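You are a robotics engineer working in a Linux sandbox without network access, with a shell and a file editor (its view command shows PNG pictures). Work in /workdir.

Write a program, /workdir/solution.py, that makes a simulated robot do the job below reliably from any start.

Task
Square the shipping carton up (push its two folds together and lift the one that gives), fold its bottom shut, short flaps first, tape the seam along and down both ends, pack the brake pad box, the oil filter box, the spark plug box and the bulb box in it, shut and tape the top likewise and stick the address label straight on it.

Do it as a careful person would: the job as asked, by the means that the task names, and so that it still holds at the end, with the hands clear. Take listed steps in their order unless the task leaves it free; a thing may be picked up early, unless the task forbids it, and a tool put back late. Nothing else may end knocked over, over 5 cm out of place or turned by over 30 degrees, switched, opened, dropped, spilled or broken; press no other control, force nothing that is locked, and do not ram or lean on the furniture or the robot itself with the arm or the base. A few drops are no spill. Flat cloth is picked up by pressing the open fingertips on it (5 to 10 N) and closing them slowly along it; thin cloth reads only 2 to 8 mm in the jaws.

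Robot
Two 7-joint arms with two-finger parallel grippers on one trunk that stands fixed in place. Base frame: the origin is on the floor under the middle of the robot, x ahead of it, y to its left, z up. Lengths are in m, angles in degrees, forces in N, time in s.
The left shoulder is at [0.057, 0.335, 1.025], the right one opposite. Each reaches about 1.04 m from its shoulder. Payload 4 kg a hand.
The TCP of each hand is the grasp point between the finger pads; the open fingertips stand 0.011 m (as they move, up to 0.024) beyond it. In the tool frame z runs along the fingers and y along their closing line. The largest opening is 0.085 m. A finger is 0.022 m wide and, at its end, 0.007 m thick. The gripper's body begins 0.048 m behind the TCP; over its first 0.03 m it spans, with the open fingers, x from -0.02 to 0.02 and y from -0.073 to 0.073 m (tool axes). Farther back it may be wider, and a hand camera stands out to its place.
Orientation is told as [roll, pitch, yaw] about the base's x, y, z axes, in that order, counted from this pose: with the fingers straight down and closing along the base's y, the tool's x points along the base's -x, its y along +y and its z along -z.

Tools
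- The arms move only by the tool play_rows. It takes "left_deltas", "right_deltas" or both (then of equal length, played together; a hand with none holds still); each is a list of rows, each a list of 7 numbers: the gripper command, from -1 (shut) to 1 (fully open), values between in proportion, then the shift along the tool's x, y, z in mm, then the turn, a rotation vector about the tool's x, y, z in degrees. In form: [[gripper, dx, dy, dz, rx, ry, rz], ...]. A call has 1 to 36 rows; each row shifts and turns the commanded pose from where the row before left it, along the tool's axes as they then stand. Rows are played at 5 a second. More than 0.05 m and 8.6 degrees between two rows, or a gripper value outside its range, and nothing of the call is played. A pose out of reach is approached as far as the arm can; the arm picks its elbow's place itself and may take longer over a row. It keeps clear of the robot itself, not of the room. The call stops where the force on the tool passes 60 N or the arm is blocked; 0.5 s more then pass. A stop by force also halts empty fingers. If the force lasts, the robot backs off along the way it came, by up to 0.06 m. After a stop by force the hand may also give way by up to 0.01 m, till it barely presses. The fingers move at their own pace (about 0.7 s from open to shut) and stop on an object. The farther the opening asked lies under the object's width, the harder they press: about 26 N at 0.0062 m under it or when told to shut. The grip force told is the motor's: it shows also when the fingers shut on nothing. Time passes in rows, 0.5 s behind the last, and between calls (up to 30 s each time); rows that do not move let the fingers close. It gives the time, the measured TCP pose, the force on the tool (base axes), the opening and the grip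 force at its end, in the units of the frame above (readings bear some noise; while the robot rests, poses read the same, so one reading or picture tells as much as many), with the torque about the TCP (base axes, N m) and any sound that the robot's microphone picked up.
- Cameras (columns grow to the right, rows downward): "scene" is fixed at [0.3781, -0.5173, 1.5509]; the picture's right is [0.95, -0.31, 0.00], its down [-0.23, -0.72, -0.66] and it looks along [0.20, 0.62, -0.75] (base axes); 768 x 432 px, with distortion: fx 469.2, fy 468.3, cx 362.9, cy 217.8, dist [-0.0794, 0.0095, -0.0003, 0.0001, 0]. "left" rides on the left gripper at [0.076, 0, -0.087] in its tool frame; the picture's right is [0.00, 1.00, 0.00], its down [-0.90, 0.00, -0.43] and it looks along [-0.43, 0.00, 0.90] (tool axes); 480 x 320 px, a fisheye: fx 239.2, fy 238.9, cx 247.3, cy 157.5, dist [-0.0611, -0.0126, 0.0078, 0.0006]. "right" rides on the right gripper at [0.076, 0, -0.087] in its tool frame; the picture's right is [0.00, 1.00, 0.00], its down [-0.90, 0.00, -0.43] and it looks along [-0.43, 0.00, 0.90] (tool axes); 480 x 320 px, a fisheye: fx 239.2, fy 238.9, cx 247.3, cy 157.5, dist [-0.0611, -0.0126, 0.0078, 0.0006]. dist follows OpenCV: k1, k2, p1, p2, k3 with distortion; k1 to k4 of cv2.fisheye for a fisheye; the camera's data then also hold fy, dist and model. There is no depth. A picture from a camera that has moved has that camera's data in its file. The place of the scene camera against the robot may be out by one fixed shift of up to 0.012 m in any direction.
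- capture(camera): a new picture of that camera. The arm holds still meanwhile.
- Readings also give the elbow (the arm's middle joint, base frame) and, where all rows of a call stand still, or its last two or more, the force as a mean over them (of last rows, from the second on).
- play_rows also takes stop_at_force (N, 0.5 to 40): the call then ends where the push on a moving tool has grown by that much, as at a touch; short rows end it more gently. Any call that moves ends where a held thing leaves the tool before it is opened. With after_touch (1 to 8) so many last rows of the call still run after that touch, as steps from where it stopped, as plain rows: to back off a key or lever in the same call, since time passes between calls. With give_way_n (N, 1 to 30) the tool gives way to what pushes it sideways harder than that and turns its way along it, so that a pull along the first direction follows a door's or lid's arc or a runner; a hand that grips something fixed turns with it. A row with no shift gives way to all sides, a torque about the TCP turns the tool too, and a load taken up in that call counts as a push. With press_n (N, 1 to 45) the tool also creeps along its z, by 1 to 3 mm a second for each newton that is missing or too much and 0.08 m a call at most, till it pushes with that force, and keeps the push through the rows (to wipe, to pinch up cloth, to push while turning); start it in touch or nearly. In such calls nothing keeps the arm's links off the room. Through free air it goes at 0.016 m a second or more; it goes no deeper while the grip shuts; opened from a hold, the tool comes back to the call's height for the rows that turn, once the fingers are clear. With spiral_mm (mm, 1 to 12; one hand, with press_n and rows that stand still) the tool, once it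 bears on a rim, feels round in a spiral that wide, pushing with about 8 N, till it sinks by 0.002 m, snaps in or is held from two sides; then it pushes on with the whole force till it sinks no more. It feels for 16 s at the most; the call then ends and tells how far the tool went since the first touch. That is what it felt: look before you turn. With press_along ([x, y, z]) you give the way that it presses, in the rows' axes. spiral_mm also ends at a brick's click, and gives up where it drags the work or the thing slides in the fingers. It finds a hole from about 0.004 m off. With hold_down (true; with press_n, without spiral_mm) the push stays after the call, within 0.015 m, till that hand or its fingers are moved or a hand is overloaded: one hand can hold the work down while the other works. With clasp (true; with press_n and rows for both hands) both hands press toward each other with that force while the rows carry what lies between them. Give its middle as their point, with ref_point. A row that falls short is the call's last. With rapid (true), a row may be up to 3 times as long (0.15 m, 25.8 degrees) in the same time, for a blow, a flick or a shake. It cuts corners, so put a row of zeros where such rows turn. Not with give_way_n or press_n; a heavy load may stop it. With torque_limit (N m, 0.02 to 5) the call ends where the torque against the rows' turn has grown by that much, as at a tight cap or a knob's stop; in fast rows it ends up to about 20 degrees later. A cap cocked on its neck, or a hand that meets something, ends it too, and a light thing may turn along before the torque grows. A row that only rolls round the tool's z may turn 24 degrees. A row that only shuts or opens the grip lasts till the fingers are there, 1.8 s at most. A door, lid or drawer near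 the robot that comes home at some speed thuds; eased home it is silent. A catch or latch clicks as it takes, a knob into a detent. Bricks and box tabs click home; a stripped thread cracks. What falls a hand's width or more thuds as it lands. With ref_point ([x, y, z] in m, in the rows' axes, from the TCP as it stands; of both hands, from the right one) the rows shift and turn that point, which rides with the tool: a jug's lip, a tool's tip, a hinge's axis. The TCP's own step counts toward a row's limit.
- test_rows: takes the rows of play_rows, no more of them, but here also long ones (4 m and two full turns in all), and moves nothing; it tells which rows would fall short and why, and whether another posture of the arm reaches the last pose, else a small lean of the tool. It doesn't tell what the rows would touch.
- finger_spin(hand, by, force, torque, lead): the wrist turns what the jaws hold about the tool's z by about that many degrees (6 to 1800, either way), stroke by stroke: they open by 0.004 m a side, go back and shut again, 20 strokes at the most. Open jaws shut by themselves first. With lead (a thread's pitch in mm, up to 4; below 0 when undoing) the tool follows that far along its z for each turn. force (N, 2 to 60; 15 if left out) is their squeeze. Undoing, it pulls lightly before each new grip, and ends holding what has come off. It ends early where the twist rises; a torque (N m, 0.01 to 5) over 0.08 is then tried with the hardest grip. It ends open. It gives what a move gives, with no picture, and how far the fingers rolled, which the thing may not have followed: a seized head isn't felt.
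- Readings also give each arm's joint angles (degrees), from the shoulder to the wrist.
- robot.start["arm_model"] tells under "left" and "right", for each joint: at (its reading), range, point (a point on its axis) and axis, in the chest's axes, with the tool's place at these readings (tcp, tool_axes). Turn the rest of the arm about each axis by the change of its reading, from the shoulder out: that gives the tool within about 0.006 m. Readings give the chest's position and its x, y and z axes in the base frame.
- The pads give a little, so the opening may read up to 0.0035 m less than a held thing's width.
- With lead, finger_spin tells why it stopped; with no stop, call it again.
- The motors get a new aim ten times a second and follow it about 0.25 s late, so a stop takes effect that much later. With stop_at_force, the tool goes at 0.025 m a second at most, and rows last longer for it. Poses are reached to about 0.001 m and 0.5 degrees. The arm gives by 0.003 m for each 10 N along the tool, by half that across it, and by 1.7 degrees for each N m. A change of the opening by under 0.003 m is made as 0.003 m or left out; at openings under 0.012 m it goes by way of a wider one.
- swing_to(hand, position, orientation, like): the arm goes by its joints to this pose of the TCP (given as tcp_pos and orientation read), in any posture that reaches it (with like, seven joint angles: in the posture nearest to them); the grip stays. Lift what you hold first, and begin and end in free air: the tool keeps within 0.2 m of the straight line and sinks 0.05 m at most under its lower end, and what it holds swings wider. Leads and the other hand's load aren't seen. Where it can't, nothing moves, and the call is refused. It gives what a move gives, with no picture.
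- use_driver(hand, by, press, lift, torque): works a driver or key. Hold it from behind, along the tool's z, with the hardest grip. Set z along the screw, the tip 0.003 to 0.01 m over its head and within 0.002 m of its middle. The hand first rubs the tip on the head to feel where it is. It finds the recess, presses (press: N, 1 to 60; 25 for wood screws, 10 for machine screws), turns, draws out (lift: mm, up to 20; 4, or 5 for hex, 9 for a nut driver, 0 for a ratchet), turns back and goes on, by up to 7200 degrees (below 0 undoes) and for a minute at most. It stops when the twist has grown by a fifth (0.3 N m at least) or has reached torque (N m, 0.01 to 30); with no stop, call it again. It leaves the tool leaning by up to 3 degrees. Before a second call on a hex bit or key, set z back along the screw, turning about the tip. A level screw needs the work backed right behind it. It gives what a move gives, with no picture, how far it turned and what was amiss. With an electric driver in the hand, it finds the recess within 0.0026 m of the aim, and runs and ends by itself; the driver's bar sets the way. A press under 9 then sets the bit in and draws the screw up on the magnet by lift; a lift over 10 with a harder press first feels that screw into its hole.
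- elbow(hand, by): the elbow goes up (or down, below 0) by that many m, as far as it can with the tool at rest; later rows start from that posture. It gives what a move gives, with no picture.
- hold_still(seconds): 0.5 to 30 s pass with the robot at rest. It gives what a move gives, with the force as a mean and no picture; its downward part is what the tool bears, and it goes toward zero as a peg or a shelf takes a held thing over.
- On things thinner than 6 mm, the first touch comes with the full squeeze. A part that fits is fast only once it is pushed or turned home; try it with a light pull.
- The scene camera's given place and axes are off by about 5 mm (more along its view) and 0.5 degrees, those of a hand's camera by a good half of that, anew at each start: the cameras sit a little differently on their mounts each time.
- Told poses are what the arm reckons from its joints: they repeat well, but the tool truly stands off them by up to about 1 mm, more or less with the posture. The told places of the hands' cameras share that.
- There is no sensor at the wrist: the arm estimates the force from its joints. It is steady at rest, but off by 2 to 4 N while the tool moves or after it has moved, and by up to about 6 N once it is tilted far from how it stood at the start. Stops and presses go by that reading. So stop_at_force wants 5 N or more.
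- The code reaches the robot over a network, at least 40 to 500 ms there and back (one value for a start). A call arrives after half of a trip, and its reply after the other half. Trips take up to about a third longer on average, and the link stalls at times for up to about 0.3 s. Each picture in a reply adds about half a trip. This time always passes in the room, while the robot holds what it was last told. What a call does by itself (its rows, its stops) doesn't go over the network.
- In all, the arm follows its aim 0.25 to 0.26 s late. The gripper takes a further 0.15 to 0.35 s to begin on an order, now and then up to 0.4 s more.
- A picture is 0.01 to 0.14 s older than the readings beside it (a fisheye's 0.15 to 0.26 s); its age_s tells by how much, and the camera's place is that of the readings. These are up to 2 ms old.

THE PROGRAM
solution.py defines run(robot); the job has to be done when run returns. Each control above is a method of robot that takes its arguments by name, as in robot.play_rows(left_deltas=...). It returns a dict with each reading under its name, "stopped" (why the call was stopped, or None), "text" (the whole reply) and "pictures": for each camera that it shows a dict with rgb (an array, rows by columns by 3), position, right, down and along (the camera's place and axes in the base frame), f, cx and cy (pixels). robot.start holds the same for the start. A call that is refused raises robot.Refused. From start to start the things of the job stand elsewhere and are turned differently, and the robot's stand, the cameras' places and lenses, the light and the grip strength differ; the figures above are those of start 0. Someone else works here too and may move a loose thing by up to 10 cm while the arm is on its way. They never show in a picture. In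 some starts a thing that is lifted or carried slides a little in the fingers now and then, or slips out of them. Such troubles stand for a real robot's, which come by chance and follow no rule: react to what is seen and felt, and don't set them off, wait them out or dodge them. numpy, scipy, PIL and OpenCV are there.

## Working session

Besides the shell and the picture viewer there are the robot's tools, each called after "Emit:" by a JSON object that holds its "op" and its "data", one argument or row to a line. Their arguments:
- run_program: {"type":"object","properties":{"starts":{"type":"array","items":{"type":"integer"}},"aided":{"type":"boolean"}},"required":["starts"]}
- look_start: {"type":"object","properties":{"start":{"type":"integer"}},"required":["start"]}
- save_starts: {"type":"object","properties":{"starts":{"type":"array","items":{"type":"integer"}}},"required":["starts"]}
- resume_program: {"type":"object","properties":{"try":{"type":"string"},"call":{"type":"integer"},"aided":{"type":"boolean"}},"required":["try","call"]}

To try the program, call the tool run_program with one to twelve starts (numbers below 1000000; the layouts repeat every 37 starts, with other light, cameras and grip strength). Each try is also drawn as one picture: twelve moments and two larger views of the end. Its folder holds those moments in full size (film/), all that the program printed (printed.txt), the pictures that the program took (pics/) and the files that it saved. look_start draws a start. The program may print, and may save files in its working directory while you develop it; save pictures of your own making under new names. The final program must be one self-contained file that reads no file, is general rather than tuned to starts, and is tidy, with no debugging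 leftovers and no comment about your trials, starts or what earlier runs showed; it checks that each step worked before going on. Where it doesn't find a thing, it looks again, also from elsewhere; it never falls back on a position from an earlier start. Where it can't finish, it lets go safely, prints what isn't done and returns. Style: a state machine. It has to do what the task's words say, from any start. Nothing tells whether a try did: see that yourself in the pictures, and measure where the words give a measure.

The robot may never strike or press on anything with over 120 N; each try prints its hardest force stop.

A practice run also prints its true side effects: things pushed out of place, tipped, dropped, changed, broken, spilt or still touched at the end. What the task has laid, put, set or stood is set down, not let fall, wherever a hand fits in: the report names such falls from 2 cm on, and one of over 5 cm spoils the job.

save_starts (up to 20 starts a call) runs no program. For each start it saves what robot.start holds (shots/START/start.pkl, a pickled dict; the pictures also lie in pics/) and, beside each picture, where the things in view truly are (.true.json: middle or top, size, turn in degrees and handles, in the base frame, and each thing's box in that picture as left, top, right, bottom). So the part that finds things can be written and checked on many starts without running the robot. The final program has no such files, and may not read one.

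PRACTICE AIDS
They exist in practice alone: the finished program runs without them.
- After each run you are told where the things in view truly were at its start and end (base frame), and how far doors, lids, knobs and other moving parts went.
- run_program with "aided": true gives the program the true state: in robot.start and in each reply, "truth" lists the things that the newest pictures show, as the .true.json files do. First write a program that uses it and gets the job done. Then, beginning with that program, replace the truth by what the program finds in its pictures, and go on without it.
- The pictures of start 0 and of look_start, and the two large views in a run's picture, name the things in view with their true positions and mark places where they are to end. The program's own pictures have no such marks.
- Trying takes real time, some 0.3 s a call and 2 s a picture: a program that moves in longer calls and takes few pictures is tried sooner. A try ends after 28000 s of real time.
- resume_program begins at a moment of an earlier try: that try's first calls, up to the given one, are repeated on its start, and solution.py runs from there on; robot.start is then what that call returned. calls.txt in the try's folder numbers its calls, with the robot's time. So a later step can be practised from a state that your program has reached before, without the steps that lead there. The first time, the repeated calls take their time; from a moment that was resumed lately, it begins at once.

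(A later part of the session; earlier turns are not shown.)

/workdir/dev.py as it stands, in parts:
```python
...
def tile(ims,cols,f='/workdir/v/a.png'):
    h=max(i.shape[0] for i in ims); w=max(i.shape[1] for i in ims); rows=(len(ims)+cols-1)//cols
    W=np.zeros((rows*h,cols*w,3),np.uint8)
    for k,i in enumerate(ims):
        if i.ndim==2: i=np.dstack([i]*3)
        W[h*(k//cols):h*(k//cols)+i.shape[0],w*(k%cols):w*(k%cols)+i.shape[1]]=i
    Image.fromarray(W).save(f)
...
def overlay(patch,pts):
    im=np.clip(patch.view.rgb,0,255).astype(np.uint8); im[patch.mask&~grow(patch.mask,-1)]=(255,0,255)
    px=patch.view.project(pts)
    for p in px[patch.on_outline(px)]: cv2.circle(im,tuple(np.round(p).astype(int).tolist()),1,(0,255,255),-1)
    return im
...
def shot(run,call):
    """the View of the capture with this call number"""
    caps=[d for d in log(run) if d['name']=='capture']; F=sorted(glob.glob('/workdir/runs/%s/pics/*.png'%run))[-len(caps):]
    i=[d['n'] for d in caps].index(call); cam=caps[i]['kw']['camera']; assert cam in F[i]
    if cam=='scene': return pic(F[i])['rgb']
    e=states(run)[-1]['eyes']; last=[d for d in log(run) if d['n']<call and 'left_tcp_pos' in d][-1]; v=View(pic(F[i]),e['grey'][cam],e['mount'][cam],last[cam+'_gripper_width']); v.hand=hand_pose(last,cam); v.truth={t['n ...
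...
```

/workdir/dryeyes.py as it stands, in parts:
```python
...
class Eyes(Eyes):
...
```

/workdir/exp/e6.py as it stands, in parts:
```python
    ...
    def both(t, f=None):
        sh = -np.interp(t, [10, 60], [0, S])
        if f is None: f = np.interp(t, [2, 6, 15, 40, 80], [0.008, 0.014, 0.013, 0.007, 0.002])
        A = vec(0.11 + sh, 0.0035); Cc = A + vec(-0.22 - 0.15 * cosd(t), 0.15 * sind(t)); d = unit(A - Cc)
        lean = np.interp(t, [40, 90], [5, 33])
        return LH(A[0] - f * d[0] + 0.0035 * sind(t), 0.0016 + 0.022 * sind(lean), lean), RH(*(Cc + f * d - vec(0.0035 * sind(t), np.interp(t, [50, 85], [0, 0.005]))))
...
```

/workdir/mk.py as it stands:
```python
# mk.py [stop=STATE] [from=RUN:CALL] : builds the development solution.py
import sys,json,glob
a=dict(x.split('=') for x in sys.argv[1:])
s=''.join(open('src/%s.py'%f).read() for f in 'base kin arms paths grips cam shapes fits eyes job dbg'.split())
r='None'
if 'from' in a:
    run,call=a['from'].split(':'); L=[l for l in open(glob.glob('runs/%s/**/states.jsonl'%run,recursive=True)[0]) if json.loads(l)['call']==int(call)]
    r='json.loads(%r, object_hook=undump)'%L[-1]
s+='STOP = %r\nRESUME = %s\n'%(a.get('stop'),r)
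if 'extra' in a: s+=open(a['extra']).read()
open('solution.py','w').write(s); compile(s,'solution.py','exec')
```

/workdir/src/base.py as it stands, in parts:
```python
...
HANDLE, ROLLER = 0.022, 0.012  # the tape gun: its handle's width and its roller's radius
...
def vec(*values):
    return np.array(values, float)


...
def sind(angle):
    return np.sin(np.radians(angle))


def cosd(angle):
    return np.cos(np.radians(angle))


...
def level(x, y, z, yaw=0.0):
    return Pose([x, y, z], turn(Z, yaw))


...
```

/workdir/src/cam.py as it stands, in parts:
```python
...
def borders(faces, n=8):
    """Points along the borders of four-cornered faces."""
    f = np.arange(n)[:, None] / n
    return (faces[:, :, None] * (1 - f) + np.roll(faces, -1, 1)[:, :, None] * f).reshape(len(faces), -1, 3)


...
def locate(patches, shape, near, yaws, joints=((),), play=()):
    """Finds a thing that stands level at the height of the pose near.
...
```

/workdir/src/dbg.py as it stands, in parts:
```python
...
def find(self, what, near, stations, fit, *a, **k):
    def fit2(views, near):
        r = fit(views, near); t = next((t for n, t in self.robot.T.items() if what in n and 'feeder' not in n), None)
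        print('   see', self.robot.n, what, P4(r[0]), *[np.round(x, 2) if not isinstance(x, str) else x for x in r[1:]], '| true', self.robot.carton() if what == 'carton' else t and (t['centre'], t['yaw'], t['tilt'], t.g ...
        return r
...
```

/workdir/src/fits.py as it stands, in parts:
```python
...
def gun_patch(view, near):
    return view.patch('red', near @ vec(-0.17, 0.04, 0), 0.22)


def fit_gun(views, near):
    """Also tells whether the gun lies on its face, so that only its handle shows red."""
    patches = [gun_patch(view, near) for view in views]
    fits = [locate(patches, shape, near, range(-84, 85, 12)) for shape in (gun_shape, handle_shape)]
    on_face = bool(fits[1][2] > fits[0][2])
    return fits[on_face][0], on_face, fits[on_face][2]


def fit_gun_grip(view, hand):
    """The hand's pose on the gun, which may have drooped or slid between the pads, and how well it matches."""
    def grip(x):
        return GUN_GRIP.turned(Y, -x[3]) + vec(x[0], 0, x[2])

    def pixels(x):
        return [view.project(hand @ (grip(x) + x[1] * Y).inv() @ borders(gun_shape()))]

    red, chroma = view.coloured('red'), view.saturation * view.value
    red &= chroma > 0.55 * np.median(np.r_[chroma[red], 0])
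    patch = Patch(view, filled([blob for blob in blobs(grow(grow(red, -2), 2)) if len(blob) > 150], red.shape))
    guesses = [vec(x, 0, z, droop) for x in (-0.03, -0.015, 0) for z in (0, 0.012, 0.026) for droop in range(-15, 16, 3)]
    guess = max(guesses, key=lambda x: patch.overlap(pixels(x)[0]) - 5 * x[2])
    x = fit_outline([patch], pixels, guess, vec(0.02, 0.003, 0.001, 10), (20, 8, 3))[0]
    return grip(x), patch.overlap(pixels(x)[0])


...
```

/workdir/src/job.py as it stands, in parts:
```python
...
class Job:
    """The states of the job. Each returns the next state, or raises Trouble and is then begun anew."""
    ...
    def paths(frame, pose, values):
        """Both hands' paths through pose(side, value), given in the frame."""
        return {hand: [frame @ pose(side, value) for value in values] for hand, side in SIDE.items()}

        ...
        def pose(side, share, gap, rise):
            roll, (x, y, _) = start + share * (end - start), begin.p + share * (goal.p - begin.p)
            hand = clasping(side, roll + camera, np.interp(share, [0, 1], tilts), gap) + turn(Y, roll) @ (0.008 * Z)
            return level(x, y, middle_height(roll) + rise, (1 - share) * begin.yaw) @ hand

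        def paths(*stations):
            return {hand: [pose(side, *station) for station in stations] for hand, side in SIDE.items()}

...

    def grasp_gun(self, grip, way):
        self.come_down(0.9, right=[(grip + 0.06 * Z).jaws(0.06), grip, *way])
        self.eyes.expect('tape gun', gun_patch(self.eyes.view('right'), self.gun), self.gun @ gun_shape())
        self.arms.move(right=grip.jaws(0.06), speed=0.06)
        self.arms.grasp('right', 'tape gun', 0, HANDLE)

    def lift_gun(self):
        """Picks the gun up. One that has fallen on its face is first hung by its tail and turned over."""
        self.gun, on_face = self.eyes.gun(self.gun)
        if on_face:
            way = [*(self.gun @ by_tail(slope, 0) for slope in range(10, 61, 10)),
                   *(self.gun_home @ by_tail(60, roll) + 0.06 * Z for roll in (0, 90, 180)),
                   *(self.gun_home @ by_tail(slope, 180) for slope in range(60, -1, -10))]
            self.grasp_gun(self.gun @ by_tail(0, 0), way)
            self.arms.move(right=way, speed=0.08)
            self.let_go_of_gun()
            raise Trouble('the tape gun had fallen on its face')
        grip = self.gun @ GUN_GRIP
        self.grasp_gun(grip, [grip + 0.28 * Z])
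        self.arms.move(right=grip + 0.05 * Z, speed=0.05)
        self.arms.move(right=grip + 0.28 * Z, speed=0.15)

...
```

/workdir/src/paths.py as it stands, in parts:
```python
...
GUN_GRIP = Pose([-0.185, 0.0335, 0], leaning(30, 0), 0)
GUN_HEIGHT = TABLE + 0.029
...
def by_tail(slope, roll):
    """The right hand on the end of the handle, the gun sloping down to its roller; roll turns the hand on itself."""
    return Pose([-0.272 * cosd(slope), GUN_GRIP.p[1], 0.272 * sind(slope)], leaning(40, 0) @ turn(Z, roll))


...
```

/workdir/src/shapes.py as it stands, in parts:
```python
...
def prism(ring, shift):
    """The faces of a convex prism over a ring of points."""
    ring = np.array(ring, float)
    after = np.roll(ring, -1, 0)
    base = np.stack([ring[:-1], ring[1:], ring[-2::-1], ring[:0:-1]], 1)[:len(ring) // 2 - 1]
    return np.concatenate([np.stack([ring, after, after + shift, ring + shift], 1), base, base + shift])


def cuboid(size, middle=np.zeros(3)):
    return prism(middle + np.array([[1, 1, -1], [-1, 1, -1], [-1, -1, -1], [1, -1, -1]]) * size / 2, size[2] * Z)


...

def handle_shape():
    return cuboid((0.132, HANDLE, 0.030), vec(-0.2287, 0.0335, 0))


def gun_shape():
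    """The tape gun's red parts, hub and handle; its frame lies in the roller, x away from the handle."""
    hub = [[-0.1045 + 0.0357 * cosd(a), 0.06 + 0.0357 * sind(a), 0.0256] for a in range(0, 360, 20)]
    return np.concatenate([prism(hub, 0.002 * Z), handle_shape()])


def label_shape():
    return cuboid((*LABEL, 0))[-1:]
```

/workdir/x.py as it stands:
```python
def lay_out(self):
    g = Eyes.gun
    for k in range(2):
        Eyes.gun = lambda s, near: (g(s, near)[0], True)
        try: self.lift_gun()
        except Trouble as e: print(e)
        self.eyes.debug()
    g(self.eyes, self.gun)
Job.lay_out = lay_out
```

```bash
cd /workdir; sed -i "s/np.round(x, 2) if not isinstance(x, str) else x/np.round(np.asarray(x, float), 2)/" src/dbg.py; python3 mk.py extra=x.py; cat dev.py; cat ends.py; cat tl.py; cat things.py; cat dry.py; cat dryeyes.py
```

```text
for _f in ('base','kin','cam','shapes'): exec(open('/workdir/src/%s.py'%_f).read())
import pickle, json, glob, sys, time
from PIL import Image
np.set_printoptions(precision=4,suppress=True,linewidth=170)
def pic(f):
    d=json.load(open(f.replace('.png','.json'))); d['rgb']=np.array(Image.open(f).convert('RGB')); return d
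def load(f,grey=None): return View(pic(f),grey)
def tile(ims,cols,f='/workdir/v/a.png'):
    h=max(i.shape[0] for i in ims); w=max(i.shape[1] for i in ims); rows=(len(ims)+cols-1)//cols
    W=np.zeros((rows*h,cols*w,3),np.uint8)
    for k,i in enumerate(ims):
        if i.ndim==2: i=np.dstack([i]*3)
        W[h*(k//cols):h*(k//cols)+i.shape[0],w*(k%cols):w*(k%cols)+i.shape[1]]=i
    Image.fromarray(W).save(f)
def truths(n):
    T={}
    for f in glob.glob('/workdir/shots/%d/pics/*.true.json'%n):
        for t in json.load(open(f))['things']: T[t['name']]=t
    return T
def overlay(patch,pts):
    im=np.clip(patch.view.rgb,0,255).astype(np.uint8); im[patch.mask&~grow(patch.mask,-1)]=(255,0,255)
    px=patch.view.project(pts)
    for p in px[patch.on_outline(px)]: cv2.circle(im,tuple(np.round(p).astype(int).tolist()),1,(0,255,255),-1)
    return im
def flat_true(T):
    t=T['shipping carton back wall']; yaw=np.degrees(np.arctan2(-t['axis'][1],-t['axis'][0]))
    if 0:
        d=vec(*T['shipping carton left wall']['centre'])-t['pivot']; yaw=np.degrees(np.arctan2(-d[0],d[1]))
    return level(*t['centre'][:2],TABLE,yaw)@Pose([0.0007,0.075,0])
for _f in ('paths','grips','fits'): exec(open('/workdir/src/%s.py'%_f).read())
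def undump(d): return Pose(*d['Pose']) if 'Pose' in d else np.array(d['arr']) if 'arr' in d else d
import functools
@functools.lru_cache(4)
def states(run): return [json.loads(l,object_hook=undump) for l in open('/workdir/runs/%s/states.jsonl'%run)]
import functools
@functools.lru_cache(4)
def log(run): return [json.loads(l) for l in open('/workdir/runs/%s/log.jsonl'%run)]
def shot(run,call):
    """the View of the capture with this call number"""
    caps=[d for d in log(run) if d['name']=='capture']; F=sorted(glob.glob('/workdir/runs/%s/pics/*.png'%run))[-len(caps):]
    i=[d['n'] for d in caps].index(call); cam=caps[i]['kw']['camera']; assert cam in F[i]
    if cam=='scene': return pic(F[i])['rgb']
    e=states(run)[-1]['eyes']; last=[d for d in log(run) if d['n']<call and 'left_tcp_pos' in d][-1]; v=View(pic(F[i]),e['grey'][cam],e['mount'][cam],last[cam+'_gripper_width']); v.hand=hand_pose(last,cam); v.truth={t['name']:t for t in caps[i].get('truth',[])}; return v
def rgb(run,call):
    v=shot(run,call); return v if isinstance(v,np.ndarray) else v.rgb.clip(0,255).astype(np.uint8)
def hand_pose(d,h): return Pose(d[h+'_tcp_pos'],Rot.from_euler('xyz',d[h+'_orientation'],degrees=True).as_matrix()@FINGERS_DOWN)
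from dev import *
ims=[]
for run in sys.argv[1:]:
    for d in log(run):
        if d['name']=='capture' and re.search(r'check_tape:\d+/tape',d['tag']):
            im=rgb(run,d['n'])[20:260,90:400].copy(); cv2.putText(im,'%s %d %s'%(run[4:],d['n'],d['kw']['camera']),(5,15),0,0.5,(0,255,255)); ims.append(im)
tile(ims,4)
from dev import *
run=sys.argv[1]; a,b=map(int,sys.argv[2:4])
C=[s for s in states(run) if s['state']=='tape' and s['call']<=a][-1]['job']['carton']
for d in log(run):
    if not a<=d['n']<=b or 'right_tcp_pos' not in d or d['name'] in('capture','refused'): continue
    H=hand_pose(d,'right'); G=C.inv()@H@GUN_GRIP.inv(); out=''
    T={t['name']:t for t in d.get('truth',[])}; t=T.get('red tape gun')
    if t:
        I=(H@GUN_GRIP.inv()).inv(); c,h=I@t['centre'],I@t['handles'][0]; rz=1000*(c[2]+1.49*(c[2]-h[2]))
        out='slide %.0f droop %.1f pry %.1f lat %.0f'%(1000*c[0]+140.5,np.degrees(np.arctan2(h[2]-c[2],c[0]-h[0])),np.degrees(np.arctan2(c[1]-h[1],c[0]-h[0]))-10.3,1000*G.p[0]-rz)
    w=T.get('shipping carton left wall')
    print(d['n'],(1000*(G.p-LID*Z)).round().astype(int),'F',(C.R.T@d['right_force']).round(1),out,d['right_gripper_width'],w and (1000*(C.inv()@w['centre'])).round().astype(int)[:2],re.sub(r'[^a-z0-9, ]','',str(d.get('heard') or ''))[:40])
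# things.py RUN [name-part ...] : where things moved, in the carton's frame when near it
from dev import *
run=sys.argv[1]; last={}; C=None
for d in log(run):
    T={t['name']:t for t in d.get('truth',[]) if 'centre' in t}
    if 'shipping carton left wall' in T and 'shipping carton right wall' in T:
        a,b=(vec(*T['shipping carton %s wall'%s]['centre']) for s in SIDE); C=level(*(a+b)/2,np.degrees(np.arctan2(b[0]-a[0],a[1]-b[1])))
    for n,t in T.items():
        if any(w in n for w in sys.argv[2:]) and 'carton' not in n:
            k=np.r_[np.multiply(t['centre'],1000),t['yaw'],t['tilt']]
            if n not in last or abs(k-last[n]).max()>2.5:
                rel=C and np.linalg.norm(C.p-t['centre'])<0.13
                print(d['n'],d['tag'][-12:],n[:9],('in %s %d'%((1000*(C.inv()@t['centre'])).round().astype(int),wrap(t['yaw']-C.yaw,180)) if rel else k[:4].astype(int)),'tilt',t['tilt']); last[n]=k
import os; os.environ['OMP_NUM_THREADS']='1'
from dev import *
for _f in ('arms','eyes','job'): exec(open('/workdir/src/%s.py'%_f).read())
exec(open('/workdir/geo.py').read())
import inspect
LAY=json.load(open('layouts.json'))
class Fake:
    class Refused(Exception): pass
    def __init__(s,n):
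        s.start=pickle.load(open('shots/%d/start.pkl'%n,'rb')); s.k={h:Kin(s.start,h) for h in SIDE}
        s.q={h:vec(*s.start[h+'_joint angles']) for h in SIDE}; s.t=0; s.log=[]
        s.P={h:Pose(s.start[h+'_tcp_pos'],Rot.from_euler('xyz',s.start[h+'_orientation'],degrees=True).as_matrix()@FINGERS_DOWN,OPEN) for h in SIDE}
    def rep(s):
        r={'stopped':None,'text':'','clock':s.t}
        for h in SIDE:
            r[h+'_tcp_pos']=s.P[h].p; r[h+'_orientation']=Rot.from_matrix(s.P[h].R@FINGERS_DOWN.T).as_euler('xyz',degrees=True); r[h+'_gripper_width']=s.P[h].w; r[h+'_joint angles']=s.q[h]; r[h+'_force']=[0,0,0]; r[h+'_grasp_force']=20
        return r
    def tag(s):
        f=inspect.currentframe(); t=[]
        while f:
            if isinstance(f.f_locals.get('self'),(Job,Eyes)) and f.f_code.co_name not in('both','come_down','go_up'): t.append('%s:%d'%(f.f_code.co_name,f.f_lineno) if isinstance(f.f_locals.get('self'),Job) else 'look')
            f=f.f_back
        return ('T' if s.job.upright else 'B')+'/'.join(dict.fromkeys(t[::-1]))
    def play_rows(s,left_deltas=None,right_deltas=None,**kw):
        tag=s.tag()
        for i in range(len(left_deltas or right_deltas)):
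            for h,d in zip(SIDE,(left_deltas,right_deltas)):
                if d:
                    r=d[i]; assert np.linalg.norm(r[1:4])<=50 and np.linalg.norm(r[4:])<=8.6
                    s.P[h]=s.P[h]@Pose(vec(*r[1:4])/1000,cv2.Rodrigues(np.radians(r[4:]))[0],(r[0]+1)*OPEN/2)
                    q=s.k[h].ik(s.P[h],s.q[h])
                    if q is None: raise Trouble('fake: out of reach')
                    s.q[h]=q
            s.t+=0.2; s.log.append((tag,dict(s.q),dict(s.P),False,s.ctx()))
        s.t+=0.8; return s.rep()
    def swing_to(s,hand,position,orientation,like):
        q0=s.q[hand]; tag=s.tag(); n=int(abs(like-q0).max()/8)+2; w=s.P[hand].w
        s.swings.append('%s.%s%d'%(tag.split(':')[0],hand[0],abs(like-q0).max()))
        for q in np.linspace(q0,like,n):
            s.q[hand]=q; s.P[hand]=s.k[hand].fk(q)[0].jaws(w); s.t+=0.2; s.log.append((tag,dict(s.q),dict(s.P),hand,s.ctx()))
        return s.rep()
    def ctx(s):
        f=inspect.currentframe(); free=False
        while f: free|=f.f_code.co_name=='reach'; f=f.f_back
        return s.job.carton,dict(s.job.arms.holding),free,getattr(s.job.eyes,'form',None)
    def hold_still(s,seconds): s.t+=seconds; return s.rep()
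exec(open('dryeyes.py').read())
def dry(n,verbose=False):
    global N; N=str(n); r=Fake(n); r.swings=[]; job=r.job=Job(r); st=job.survey; err=''
    try:
        while st: st=st()
    except Trouble as e:
        import traceback; err='FAIL %s %s %s'%(job.upright,[(f.name,f.lineno) for f in traceback.extract_tb(e.__traceback__)][1:4],e)
    W={}; r.k=job.arms.kin
    for tag,q,P,sw,(C,hold,free,form) in r.log:
        A={h:armpts(r.k[h],q[h]) for h in SIDE}; A2={h:np.vstack([A[h],np.linspace(P[h].back(0.15).p,P[h].back(0.05).p,5)]) for h in SIDE}
        d=cKDTree(A2['left']).query(A2['right'])[0].min()
        w=W.setdefault(tag,dict(sl=0,sr=0,aa=9,wall=9,hh=999,sw=9)); w['q']=q
        w['sl']=max(w['sl'],r.k['left'].strain([q['left']])); w['sr']=max(w['sr'],r.k['right'].strain([q['right']])); w['aa']=min(w['aa'],d)
        w['wall']=min(w['wall'],LAY[N]['wall']-max(A['left'][:,1].max()+0.05,(P['left']@hand_points(P['left'].w))[:,1].max()))
        if d<0.2: w['hh']=min(w['hh'],gap(hp(P['left'])[::3],hp(P['right'])[::3]))
        if hold.get('right'): w['hh']=min(w['hh'],gap(P['right']@GUN_GRIP.inv()@GUNPTS[::3],hp(P['left'])[::3]),gap(P['right']@GUN_GRIP.inv()@GUNPTS[::3],A['left'])-48)
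        if free and form is not None:
            for h in SIDE:
                if last[h] is P[h]: continue
                pts=np.vstack([hp(P[h])[::7],A[h]-0.045*Z])
                if hold.get(h)=='tape gun': pts=np.vstack([pts,P[h]@GUN_GRIP.inv()@GUNPTS[::5]])
                top=(C@form)[...,2].max()
                w['sw']=min(w['sw'],clearance(pts,[(C.at_height(top-0.2),(0.157 if C.p[2]>0.75 else 0.25,0.227,0.4)),(level(job.edge+0.5,0,0.315),(1,2,1))]))
        last=P
    print('== %d t=%.0f %s swings %s'%(n,r.t,err,len(r.swings)))
    for i,(tag,w) in enumerate(W.items()):
        if verbose or (i and (w['sl']>6 or w['sr']>6 or w['aa']<0.118 or w['wall']<0.015 or w['hh']<12 or w['sw']<0.02 and 'check_tape' not in tag)):
            print('   %-28s str %.1f %.1f aa %.3f hh %3.0f wall %.3f sw %.3f'%(tag,w['sl'],w['sr'],w['aa'],w['hh'],w['wall'],w['sw']),*([np.round(w['q'][h]).astype(int).tolist() for h in SIDE] if verbose else []))
    return r
if __name__=='__main__':
    for a in sys.argv[1:]: dry(int(a.strip('v')),'v' in a); sys.stdout.flush()
class Dummy:
    def patch(self,*a): return None
gun_patch=box_patch=label_patch=lambda *a: None
def _grasp(self,hand,name,w,width): self.move(**{hand:self.aim[hand].jaws(w)}); self.holding[hand]=name
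Arms.grasp=_grasp
_pause=Arms.pause
def pause(self,s): _pause(self,s); e=self.robot.job.eyes; e.shear=90; e.flaps=(50,90,50,90) if s<10 else (0,0,0,0)
Arms.pause=pause
class Eyes(Eyes):
    shear=2; was=False
    def view(self,h): return Dummy()
    def expect(self,*a): pass
    def survey(self):
        L=LAY[N]; C=level(*L['flat']); flat=level(L['edge']+0.16,C.p[1],TABLE)
        for q in (False,True): self.views(**{hand: surveying(side, flat.p, q) for hand, side in SIDE.items()})
        return L['edge'],C,level(*L['gun']),level(*L['label']),{k:(level(*v),BOXES[k][1]) for k,v in L['boxes'].items()}
    def find(self,what,near,stations,fit):
        if self.robot.job.upright!=self.was: self.was=True; self.flaps=(0,0,0,0)
        if fit is fit_lying: self.form=lying_shape(self.shear)
        if fit is fit_standing: self.form=carton_shape(self.flaps)
        self.views(**stations(near))
        return near,([self.shear] if fit is fit_lying else self.flaps if fit is fit_standing else BOXES[what][1] if what in BOXES else ())
    def gun_grip(self): self.flaps=(90,)*4; return GUN_GRIP.turned(Y,-float(os.environ.get('DROOP',0)))
    def taped(self,carton): self.views(**{hand: carton @ facing_end(side) for hand, side in SIDE.items()}); return 1
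```

Emit:
{"op": "run_program", "data": {
  "starts": [17,10],
  "aided": true
}}

```text
start 17: the program ran to its end; ended at 316 s after 233 calls; force stops 0; side effects: pk gun on the floor; picture: runs/055_start17/film.png
truly, at the start (base frame, m): brake pad box middle [0.486, 0.294, 0.755], turned -82.0 degrees; shipping carton inside top [0.544, 0.125, 0.818], turned -89.0 degrees; oil filter box middle [0.538, 0.4, 0.764], turned -90.0 degrees; spark plug box middle [0.618, 0.328, 0.753], turned -128.0 degrees; bulb box middle [0.618, 0.432, 0.759], turned -69.0 degrees; address label middle [0.765, 0.344, 0.815], turned -69.0 degrees; shipping carton back bottom flap middle [0.504, -0.026, 0.751], turned to 0.0 degrees (shut 90.0, open 0.0); shipping carton right bottom flap middle [0.508, -0.061, 0.744], turned to -0.0 degrees (shut 90.0, open 0.0); shipping carton front bottom flap middle [0.5, 0.124, 0.742], turned to 0.0 degrees (shut 90.0, open 0.0); label feeder middle [0.767, 0.345, 0.777], turned -69.0 degrees; shipping carton left bottom flap middle [0.503, 0.159, 0.748], turned to 0.0 degrees (shut 90.0, open 0.0); shipping carton back wall middle [0.59, -0.024, 0.751], turned to 178.0 degrees (shut 90.0, open 0.0); shipping carton right wall middle [0.591, -0.06, 0.744], turned to 2.0 degrees (shut 90.0, open 0.0); shipping carton left wall middle [0.586, 0.161, 0.748], turned to 2.0 degrees (shut 90.0, open 0.0)
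truly, at the end (base frame, m): brake pad box middle [0.486, 0.294, 0.755], turned -82.0 degrees; shipping carton inside top [0.544, 0.125, 0.818], turned -89.0 degrees; oil filter box middle [0.538, 0.4, 0.764], turned -90.0 degrees; spark plug box middle [0.618, 0.328, 0.753], turned -128.0 degrees; bulb box middle [0.618, 0.432, 0.759], turned -69.0 degrees; address label middle [0.765, 0.344, 0.815], turned -69.0 degrees; shipping carton right wall middle [0.591, -0.06, 0.744], turned to 2.0 degrees (shut 90.0, open 0.0); shipping carton right top flap middle [0.673, -0.058, 0.744], turned to -0.0 degrees (shut 90.0, open 0.0); shipping carton right bottom flap middle [0.508, -0.061, 0.744], turned to -0.0 degrees (shut 90.0, open 0.0); shipping carton back wall middle [0.59, -0.024, 0.751], turned to 178.0 degrees (shut 90.0, open 0.0); shipping carton back top flap middle [0.676, -0.022, 0.751], turned to 0.0 degrees (shut 90.0, open 0.0); shipping carton back bottom flap middle [0.504, -0.026, 0.751], turned to 0.0 degrees (shut 90.0, open 0.0)
truly, parts that move: shipping carton back bottom flap turns from 90 (shut) to 0 (open) degrees: 0 at the start, 0 to 0 on the way, 0 at the end; shipping carton right bottom flap turns from 90 (shut) to 0 (open) degrees: -0 at the start, -0 to -0 on the way, -0 at the end; shipping carton front bottom flap turns from 90 (shut) to 0 (open) degrees: 0 at the start, 0 to 0 on the way, 0 at the end; shipping carton left bottom flap turns from 90 (shut) to 0 (open) degrees: 0 at the start, 0 to 0 on the way, 0 at the end; shipping carton back wall turns from 90 (shut) to 0 (open) degrees: 178 at the start, 178 to 178 on the way, 178 at the end; shipping carton right wall turns from 90 (shut) to 0 (open) degrees: 2 at the start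, 2 to 2 on the way, 2 at the end; shipping carton left wall turns from 90 (shut) to 0 (open) degrees: 2 at the start, 2 to 2 on the way, 2 at the end; shipping carton right top flap turns from 90 (shut) to 0 (open) degrees: -0 at the start, -0 to -0 on the way, -0 at the end
the tape gun slipped out of the fingers
the tape gun is not to be seen
lay_out: the tape gun is not to be seen
the tape gun is not to be seen
the tape gun is not to be seen
lay_out: the tape gun is not to be seen
the tape gun is not to be seen
the tape gun is not to be seen
lay_out: the tape gun is not to be seen
the tape gun is not to be seen
the tape gun is not to be seen
lay_out: the tape gun is not to be seen
the tape gun is not to be seen
the tape gun is not to be seen
lay_out: the tape gun is not to be seen
the tape gun is not to be seen
the tape gun is not to be seen
lay_out: the tape gun is not to be seen
the tape gun is not to be seen
the tape gun is not to be seen
lay_out: the tape gun is not to be seen
the tape gun is not to be seen
the tape gun is not to be seen
lay_out: the tape gun is not to be seen
Not done: the job from the step "lay_out" on.

start 10: the program ran to its end; ended at 259 s after 236 calls; force stops 0; side effects: none; picture: runs/055_start10/film.png
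truly, at the start (base frame, m): brake pad box middle [0.515, 0.215, 0.755], turned -90.0 degrees; shipping carton inside top [0.572, 0.01, 0.818], turned -90.0 degrees; oil filter box middle [0.52, 0.335, 0.764], turned -102.0 degrees; spark plug box middle [0.605, 0.215, 0.753], turned -90.0 degrees; bulb box middle [0.61, 0.335, 0.759], turned -81.0 degrees; address label middle [0.762, 0.255, 0.815], turned -90.0 degrees; shipping carton back bottom flap middle [0.528, -0.14, 0.751], turned to 0.0 degrees (shut 90.0, open 0.0); shipping carton right bottom flap middle [0.532, -0.175, 0.744], turned to -0.0 degrees (shut 90.0, open 0.0); shipping carton front bottom flap middle [0.528, 0.01, 0.742], turned to 0.0 degrees (shut 90.0, open 0.0); shipping carton back wall middle [0.614, -0.14, 0.751], turned to 178.0 degrees (shut 90.0, open 0.0); shipping carton left bottom flap middle [0.532, 0.045, 0.748], turned to 0.0 degrees (shut 90.0, open 0.0); shipping carton right wall middle [0.614, -0.175, 0.744], turned to 2.0 degrees (shut 90.0, open 0.0); shipping carton left wall middle [0.615, 0.045, 0.748], turned to 2.0 degrees (shut 90.0, open 0.0); shipping carton back top flap middle [0.701, -0.14, 0.751], turned to 0.0 degrees (shut 90.0, open 0.0); shipping carton right top flap middle [0.697, -0.175, 0.744], turned to -0.0 degrees (shut 90.0, open 0.0); shipping carton front top flap middle [0.701, 0.01, 0.742], turned to 0.0 degrees (shut 90.0, open 0.0)
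truly, at the end (base frame, m): brake pad box middle [0.515, 0.215, 0.755], turned -90.0 degrees; shipping carton inside top [0.572, 0.01, 0.818], turned -90.0 degrees; oil filter box middle [0.52, 0.335, 0.764], turned -102.0 degrees; spark plug box middle [0.605, 0.215, 0.753], turned -90.0 degrees; bulb box middle [0.61, 0.335, 0.759], turned -81.0 degrees; address label middle [0.762, 0.255, 0.815], turned -90.0 degrees; red tape gun middle [0.621, -0.357, 0.767], turned -9.0 degrees; shipping carton right bottom flap middle [0.532, -0.175, 0.744], turned to -0.0 degrees (shut 90.0, open 0.0); shipping carton right wall middle [0.614, -0.175, 0.744], turned to 2.0 degrees (shut 90.0, open 0.0); shipping carton back bottom flap middle [0.528, -0.14, 0.751], turned to 0.0 degrees (shut 90.0, open 0.0); shipping carton back wall middle [0.614, -0.14, 0.751], turned to 178.0 degrees (shut 90.0, open 0.0); shipping carton right top flap middle [0.697, -0.175, 0.744], turned to -0.0 degrees (shut 90.0, open 0.0); shipping carton back top flap middle [0.701, -0.14, 0.751], turned to 0.0 degrees (shut 90.0, open 0.0)
truly, parts that move: shipping carton back bottom flap turns from 90 (shut) to 0 (open) degrees: 0 at the start, 0 to 0 on the way, 0 at the end; shipping carton right bottom flap turns from 90 (shut) to 0 (open) degrees: -0 at the start, -0 to -0 on the way, -0 at the end; shipping carton front bottom flap turns from 90 (shut) to 0 (open) degrees: 0 at the start, 0 to 0 on the way, 0 at the end; shipping carton back wall turns from 90 (shut) to 0 (open) degrees: 178 at the start, 178 to 178 on the way, 178 at the end; shipping carton left bottom flap turns from 90 (shut) to 0 (open) degrees: 0 at the start, 0 to 0 on the way, 0 at the end; shipping carton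 right wall turns from 90 (shut) to 0 (open) degrees: 2 at the start, 2 to 2 on the way, 2 at the end; shipping carton left wall turns from 90 (shut) to 0 (open) degrees: 2 at the start, 2 to 2 on the way, 2 at the end; shipping carton back top flap turns from 90 (shut) to 0 (open) degrees: 0 at the start, 0 to 0 on the way, 0 at the end
the tape gun had fallen on its face
the tape gun is not to be seen
lay_out: the tape gun is not to be seen
the tape gun is not to be seen
the tape gun is not to be seen
lay_out: the tape gun is not to be seen
the tape gun is not to be seen
the tape gun is not to be seen
lay_out: the tape gun is not to be seen
the tape gun is not to be seen
the tape gun is not to be seen
lay_out: the tape gun is not to be seen
the tape gun is not to be seen
the tape gun is not to be seen
lay_out: the tape gun is not to be seen
the tape gun is not to be seen
the tape gun is not to be seen
lay_out: the tape gun is not to be seen
the tape gun is not to be seen
the tape gun is not to be seen
lay_out: the tape gun is not to be seen
the tape gun is not to be seen
the tape gun is not to be seen
lay_out: the tape gun is not to be seen
Not done: the job from the step "lay_out" on.
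```

```bash
cd /workdir; head -8 runs/055_start17/out.txt | cut -c1-250; echo; head -12 runs/055_start10/out.txt | cut -c1-250; python3 things.py 055_start17 gun | head; python3 things.py 055_start10 gun | head -20; head -30 runs/055_start17/calls.txt | cut -c1-150
```

```text
# survey call 0 t 0.0
   see 9 tape gun [0.8585, -0.2757, 0.769, 12.8239] 0.0 0.9 | true ([0.711, -0.257, 0.769], 13.0, 0, [[0.623, -0.294, 0.769]])
   astray 13 0.0
  ! 17 work:1461/lay_out:1563/lift_gun:1186 stopped in row 7 (right hand): the held thing left the tool
   dbg 18 [0.5885, 0.0505, 0.746] 1.3 lw=2
   see 20 tape gun [0.8585, -0.2757, 0.769, 12.8239] 0.0 0.0 | true None
   see 22 tape gun [0.8585, -0.2757, 0.769, 12.8239] 0.0 0.0 | true None
   see 24 tape gun [0.8585, -0.2757, 0.769, 12.8239] 0.0 0.0 | true None

# survey call 0 t 0.0
   see 10 tape gun [0.7804, -0.4458, 0.769, 0.3243] 0.0 0.9 | true ([0.64, -0.395, 0.769], 0.0, 0, [[0.547, -0.412, 0.769]])
   astray 14 0.0
   dbg 21 [0.6145, -0.065, 0.746] -0.3 lw=2
   see 23 tape gun [0.7606, -0.4377, 0.769, 0.8391] 1.0 0.33 | true ([0.639, -0.424, 0.767], 0.0, 176, [[0.545, -0.407, 0.761]])
   see 25 tape gun [0.7827, -0.4353, 0.769, 0.4435] 1.0 0.3 | true ([0.639, -0.422, 0.767], 0.0, 176, [[0.545, -0.405, 0.761]])
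   see 27 tape gun [0.7584, -0.4374, 0.769, -0.2286] 1.0 0.35 | true ([0.638, -0.421, 0.767], 0.0, 174, [[0.545, -0.403, 0.761]])
   see 29 tape gun [0.7611, -0.4347, 0.769, 0.3435] 1.0 0.35 | true ([0.638, -0.422, 0.767], 0.0, 176, [[0.545, -0.404, 0.761]])
   dbg 30 [0.6145, -0.065, 0.746] -0.3 lw=2
   see 32 tape gun [0.7609, -0.4341, 0.769, 0.3263] 1.0 0.41 | true ([0.638, -0.42, 0.767], 0.0, 175, [[0.545, -0.402, 0.761]])
   see 34 tape gun [0.7827, -0.435, 0.769, -0.1358] 1.0 0.42 | true ([0.638, -0.419, 0.768], 0.0, 174, [[0.545, -0.401, 0.761]])
   see 36 tape gun [0.7568, -0.4352, 0.769, 0.2188] 1.0 0.38 | true ([0.637, -0.419, 0.767], -1.0, 175, [[0.544, -0.401, 0.761]])
1 enexpr>:1007 red tape  [ 711 -257  769   13] tilt 0
16 ift_gun:1186 red tape  [ 814 -279  958   14] tilt 112
2 enexpr>:1007 red tape  [ 640 -395  769    0] tilt 0
17 ift_gun:1186 red tape  [ 747 -393  978   28] tilt 115
18 ift_gun:1186 red tape  [ 640 -427  767    0] tilt 176
22 180/gun:1043 red tape  [ 639 -422  767    0] tilt 174
34 566/gun:1043 red tape  [ 638 -419  768    0] tilt 174
42 180/gun:1043 red tape  [ 637 -416  767   -1] tilt 175
53 180/gun:1043 red tape  [ 636 -413  767   -1] tilt 175
64 566/gun:1043 red tape  [ 635 -410  767   -2] tilt 175
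71 180/gun:1043 red tape  [ 634 -407  767   -2] tilt 174
83 180/gun:1043 red tape  [ 633 -404  767   -2] tilt 174
91 566/gun:1043 red tape  [ 632 -401  767   -3] tilt 175
100 180/gun:1043 red tape  [ 631 -398  768   -3] tilt 174
111 180/gun:1043 red tape  [ 631 -395  767   -4] tilt 174
123 recover:1447 red tape  [ 629 -392  767   -4] tilt 175
127 180/gun:1043 red tape  [ 629 -389  768   -4] tilt 174
140 180/gun:1043 red tape  [ 628 -386  767   -5] tilt 174
152 recover:1447 red tape  [ 627 -383  767   -5] tilt 175
159 180/gun:1043 red tape  [ 627 -380  767   -6] tilt 174
168 180/gun:1043 red tape  [ 626 -377  767   -6] tilt 175
179 recover:1447 red tape  [ 625 -374  768   -6] tilt 174
1 8.2 s swing_to
2 14.2 s play_rows
3 14.6 s capture
4 15.2 s capture
5 19.1 s play_rows
6 19.5 s capture
7 20.1 s capture
8 26.3 s play_rows
9 26.8 s capture
10 30.5 s swing_to
11 32.2 s play_rows
12 33.9 s play_rows
13 34.3 s capture
14 36.4 s play_rows
15 38.9 s play_rows
16 47.2 s play_rows
17 49.3 s play_rows
18 49.7 s capture
19 54.8 s play_rows
20 55.2 s capture
21 57.4 s play_rows
22 57.8 s capture
23 60.0 s play_rows
24 60.4 s capture
25 62.1 s play_rows
26 62.6 s capture
27 63.3 s capture
28 65.0 s play_rows
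29 65.3 s capture
30 67.5 s play_rows
```

```bash
cd /workdir; cat > t.py <<'E'
from dev import *
run='055_start10'
ims=[]
for c in (10,23,25,27):
    v=shot(run,c); near=level(0.78,-0.44,GUN_HEIGHT,0)
    p=gun_patch(v,near); pose,face,m=fit_gun([v],near)
    ims.append(overlay(p,pose@borders(handle_shape() if face else gun_shape())))
tile(ims,2)
E
python3 t.py
```

```text
(no output)
```

View /workdir/v/a.png

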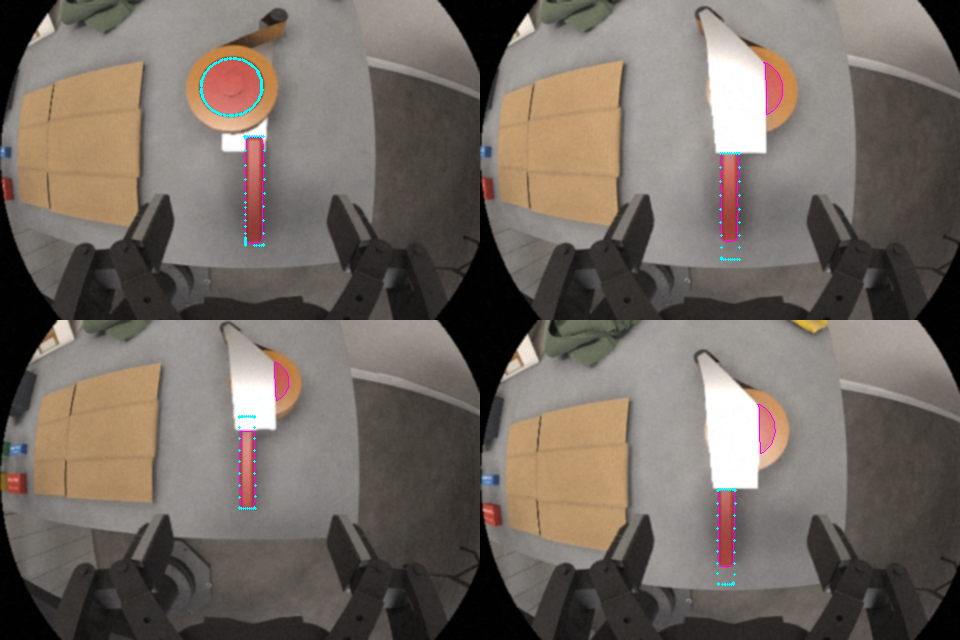

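```bash
cd /workdir; python3 - <<'E'
import re
s=open('src/shapes.py').read()
a=s.index('def handle_shape'); b=s.index('def label_shape')
s=s[:a]+'''def gun_shape(on_face=False):
    """The tape gun's red parts, hub and handle; its frame lies in the roller, x away from the handle.

    If it lies on its face, the hub is on the handle's other side and a plate hides some of both.
    """
    y, arc, front = (0.007, np.linspace(-156, -24, 8), -0.187) if on_face else (0.06, range(0, 360, 20), -0.1627)
    hub = [[-0.1045 + 0.0357 * cosd(a), y + 0.0357 * sind(a), 0.0256] for a in arc]
    handle = cuboid((front + 0.2947, HANDLE, 0.030), vec((front - 0.2947) / 2, 0.0335, -0.008 * on_face))
    return np.concatenate([prism(hub, 0.002 * Z), handle])


'''+s[b:]
open('src/shapes.py','w').write(s)
s=open('src/fits.py').read()
a=s.index('def fit_gun(views'); b=s.index('def fit_gun_grip')
s=s[:a]+'''def fit_gun(views, near):
    """Also tells whether the gun lies on its face."""
    patches = [gun_patch(view, near) for view in views]
    fits = []
    for on_face in (False, True):
        pose, _, match = locate(patches, lambda: gun_shape(on_face), near, range(-84, 85, 12))
        fits.append((pose, on_face, match))
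    return max(fits, key=lambda fit: fit[2])


'''+s[b:]
open('src/fits.py','w').write(s)
s=open('src/paths.py').read()
s=s.replace("[-0.272 * cosd(slope), GUN_GRIP.p[1], 0.272 * sind(slope)]","[-0.255 * cosd(slope), GUN_GRIP.p[1], 0.255 * sind(slope)]")
open('src/paths.py','w').write(s)
s=open('src/job.py').read()
s=s.replace("def grasp_gun(self, grip, way):","def grasp_gun(self, grip, way, on_face):").replace("self.gun), self.gun @ gun_shape())","self.gun), self.gun @ gun_shape(on_face))").replace("self.grasp_gun(self.gun @ by_tail(0, 0), way)","self.grasp_gun(self.gun @ by_tail(0, 0), way, on_face)").replace("self.grasp_gun(grip, [grip + 0.28 * Z])","self.grasp_gun(grip, [grip + 0.28 * Z], on_face)")
open('src/job.py','w').write(s)
E
sed -i 's/handle_shape() if face else gun_shape()/gun_shape(face)/; s/^    ims.append(over/    print(pose.p,pose.yaw,face,m); ims.append(over/' t.py; python3 t.py
```

```text
[ 0.7802 -0.446   0.769 ] 0.2014910434294616 False 0.9028736385417195
[ 0.778  -0.4409  0.769 ] 0.1090881621584945 True 0.7595317838898474
[ 0.7794 -0.436   0.769 ] 0.3133238354680116 True 0.8071071486873304
[ 0.7788 -0.4371  0.769 ] -0.1394875354909857 True 0.8123389531031435
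```

View /workdir/v/a.png

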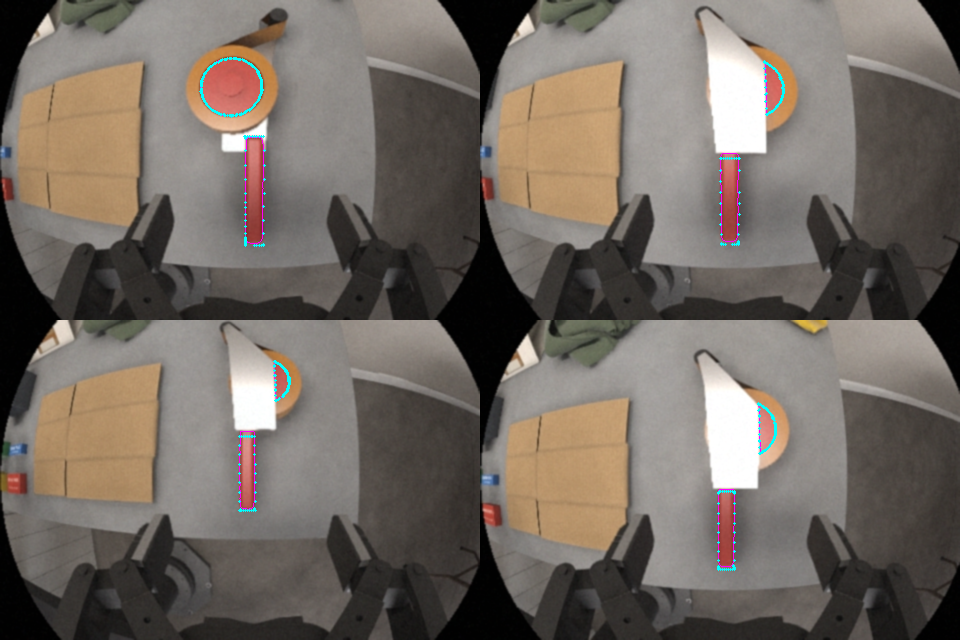

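```bash
cd /workdir; cat > x.py <<'E'
def lay_out(self):
    g = Eyes.gun; gs = gun_shape; e = Eyes.expect
    try:
        Eyes.gun = lambda s, near: (g(s, near)[0], True); Eyes.expect = lambda *a: None
        try: self.lift_gun()
        except Trouble as t: print(t)
        Eyes.gun = g; Eyes.expect = e
        try: self.lift_gun()
        except Trouble as t: print(t)
        g(self.eyes, self.gun)
    except Trouble as t: print(t)
Job.lay_out = lay_out
E
python3 mk.py extra=x.py
```

```text
(no output)
```

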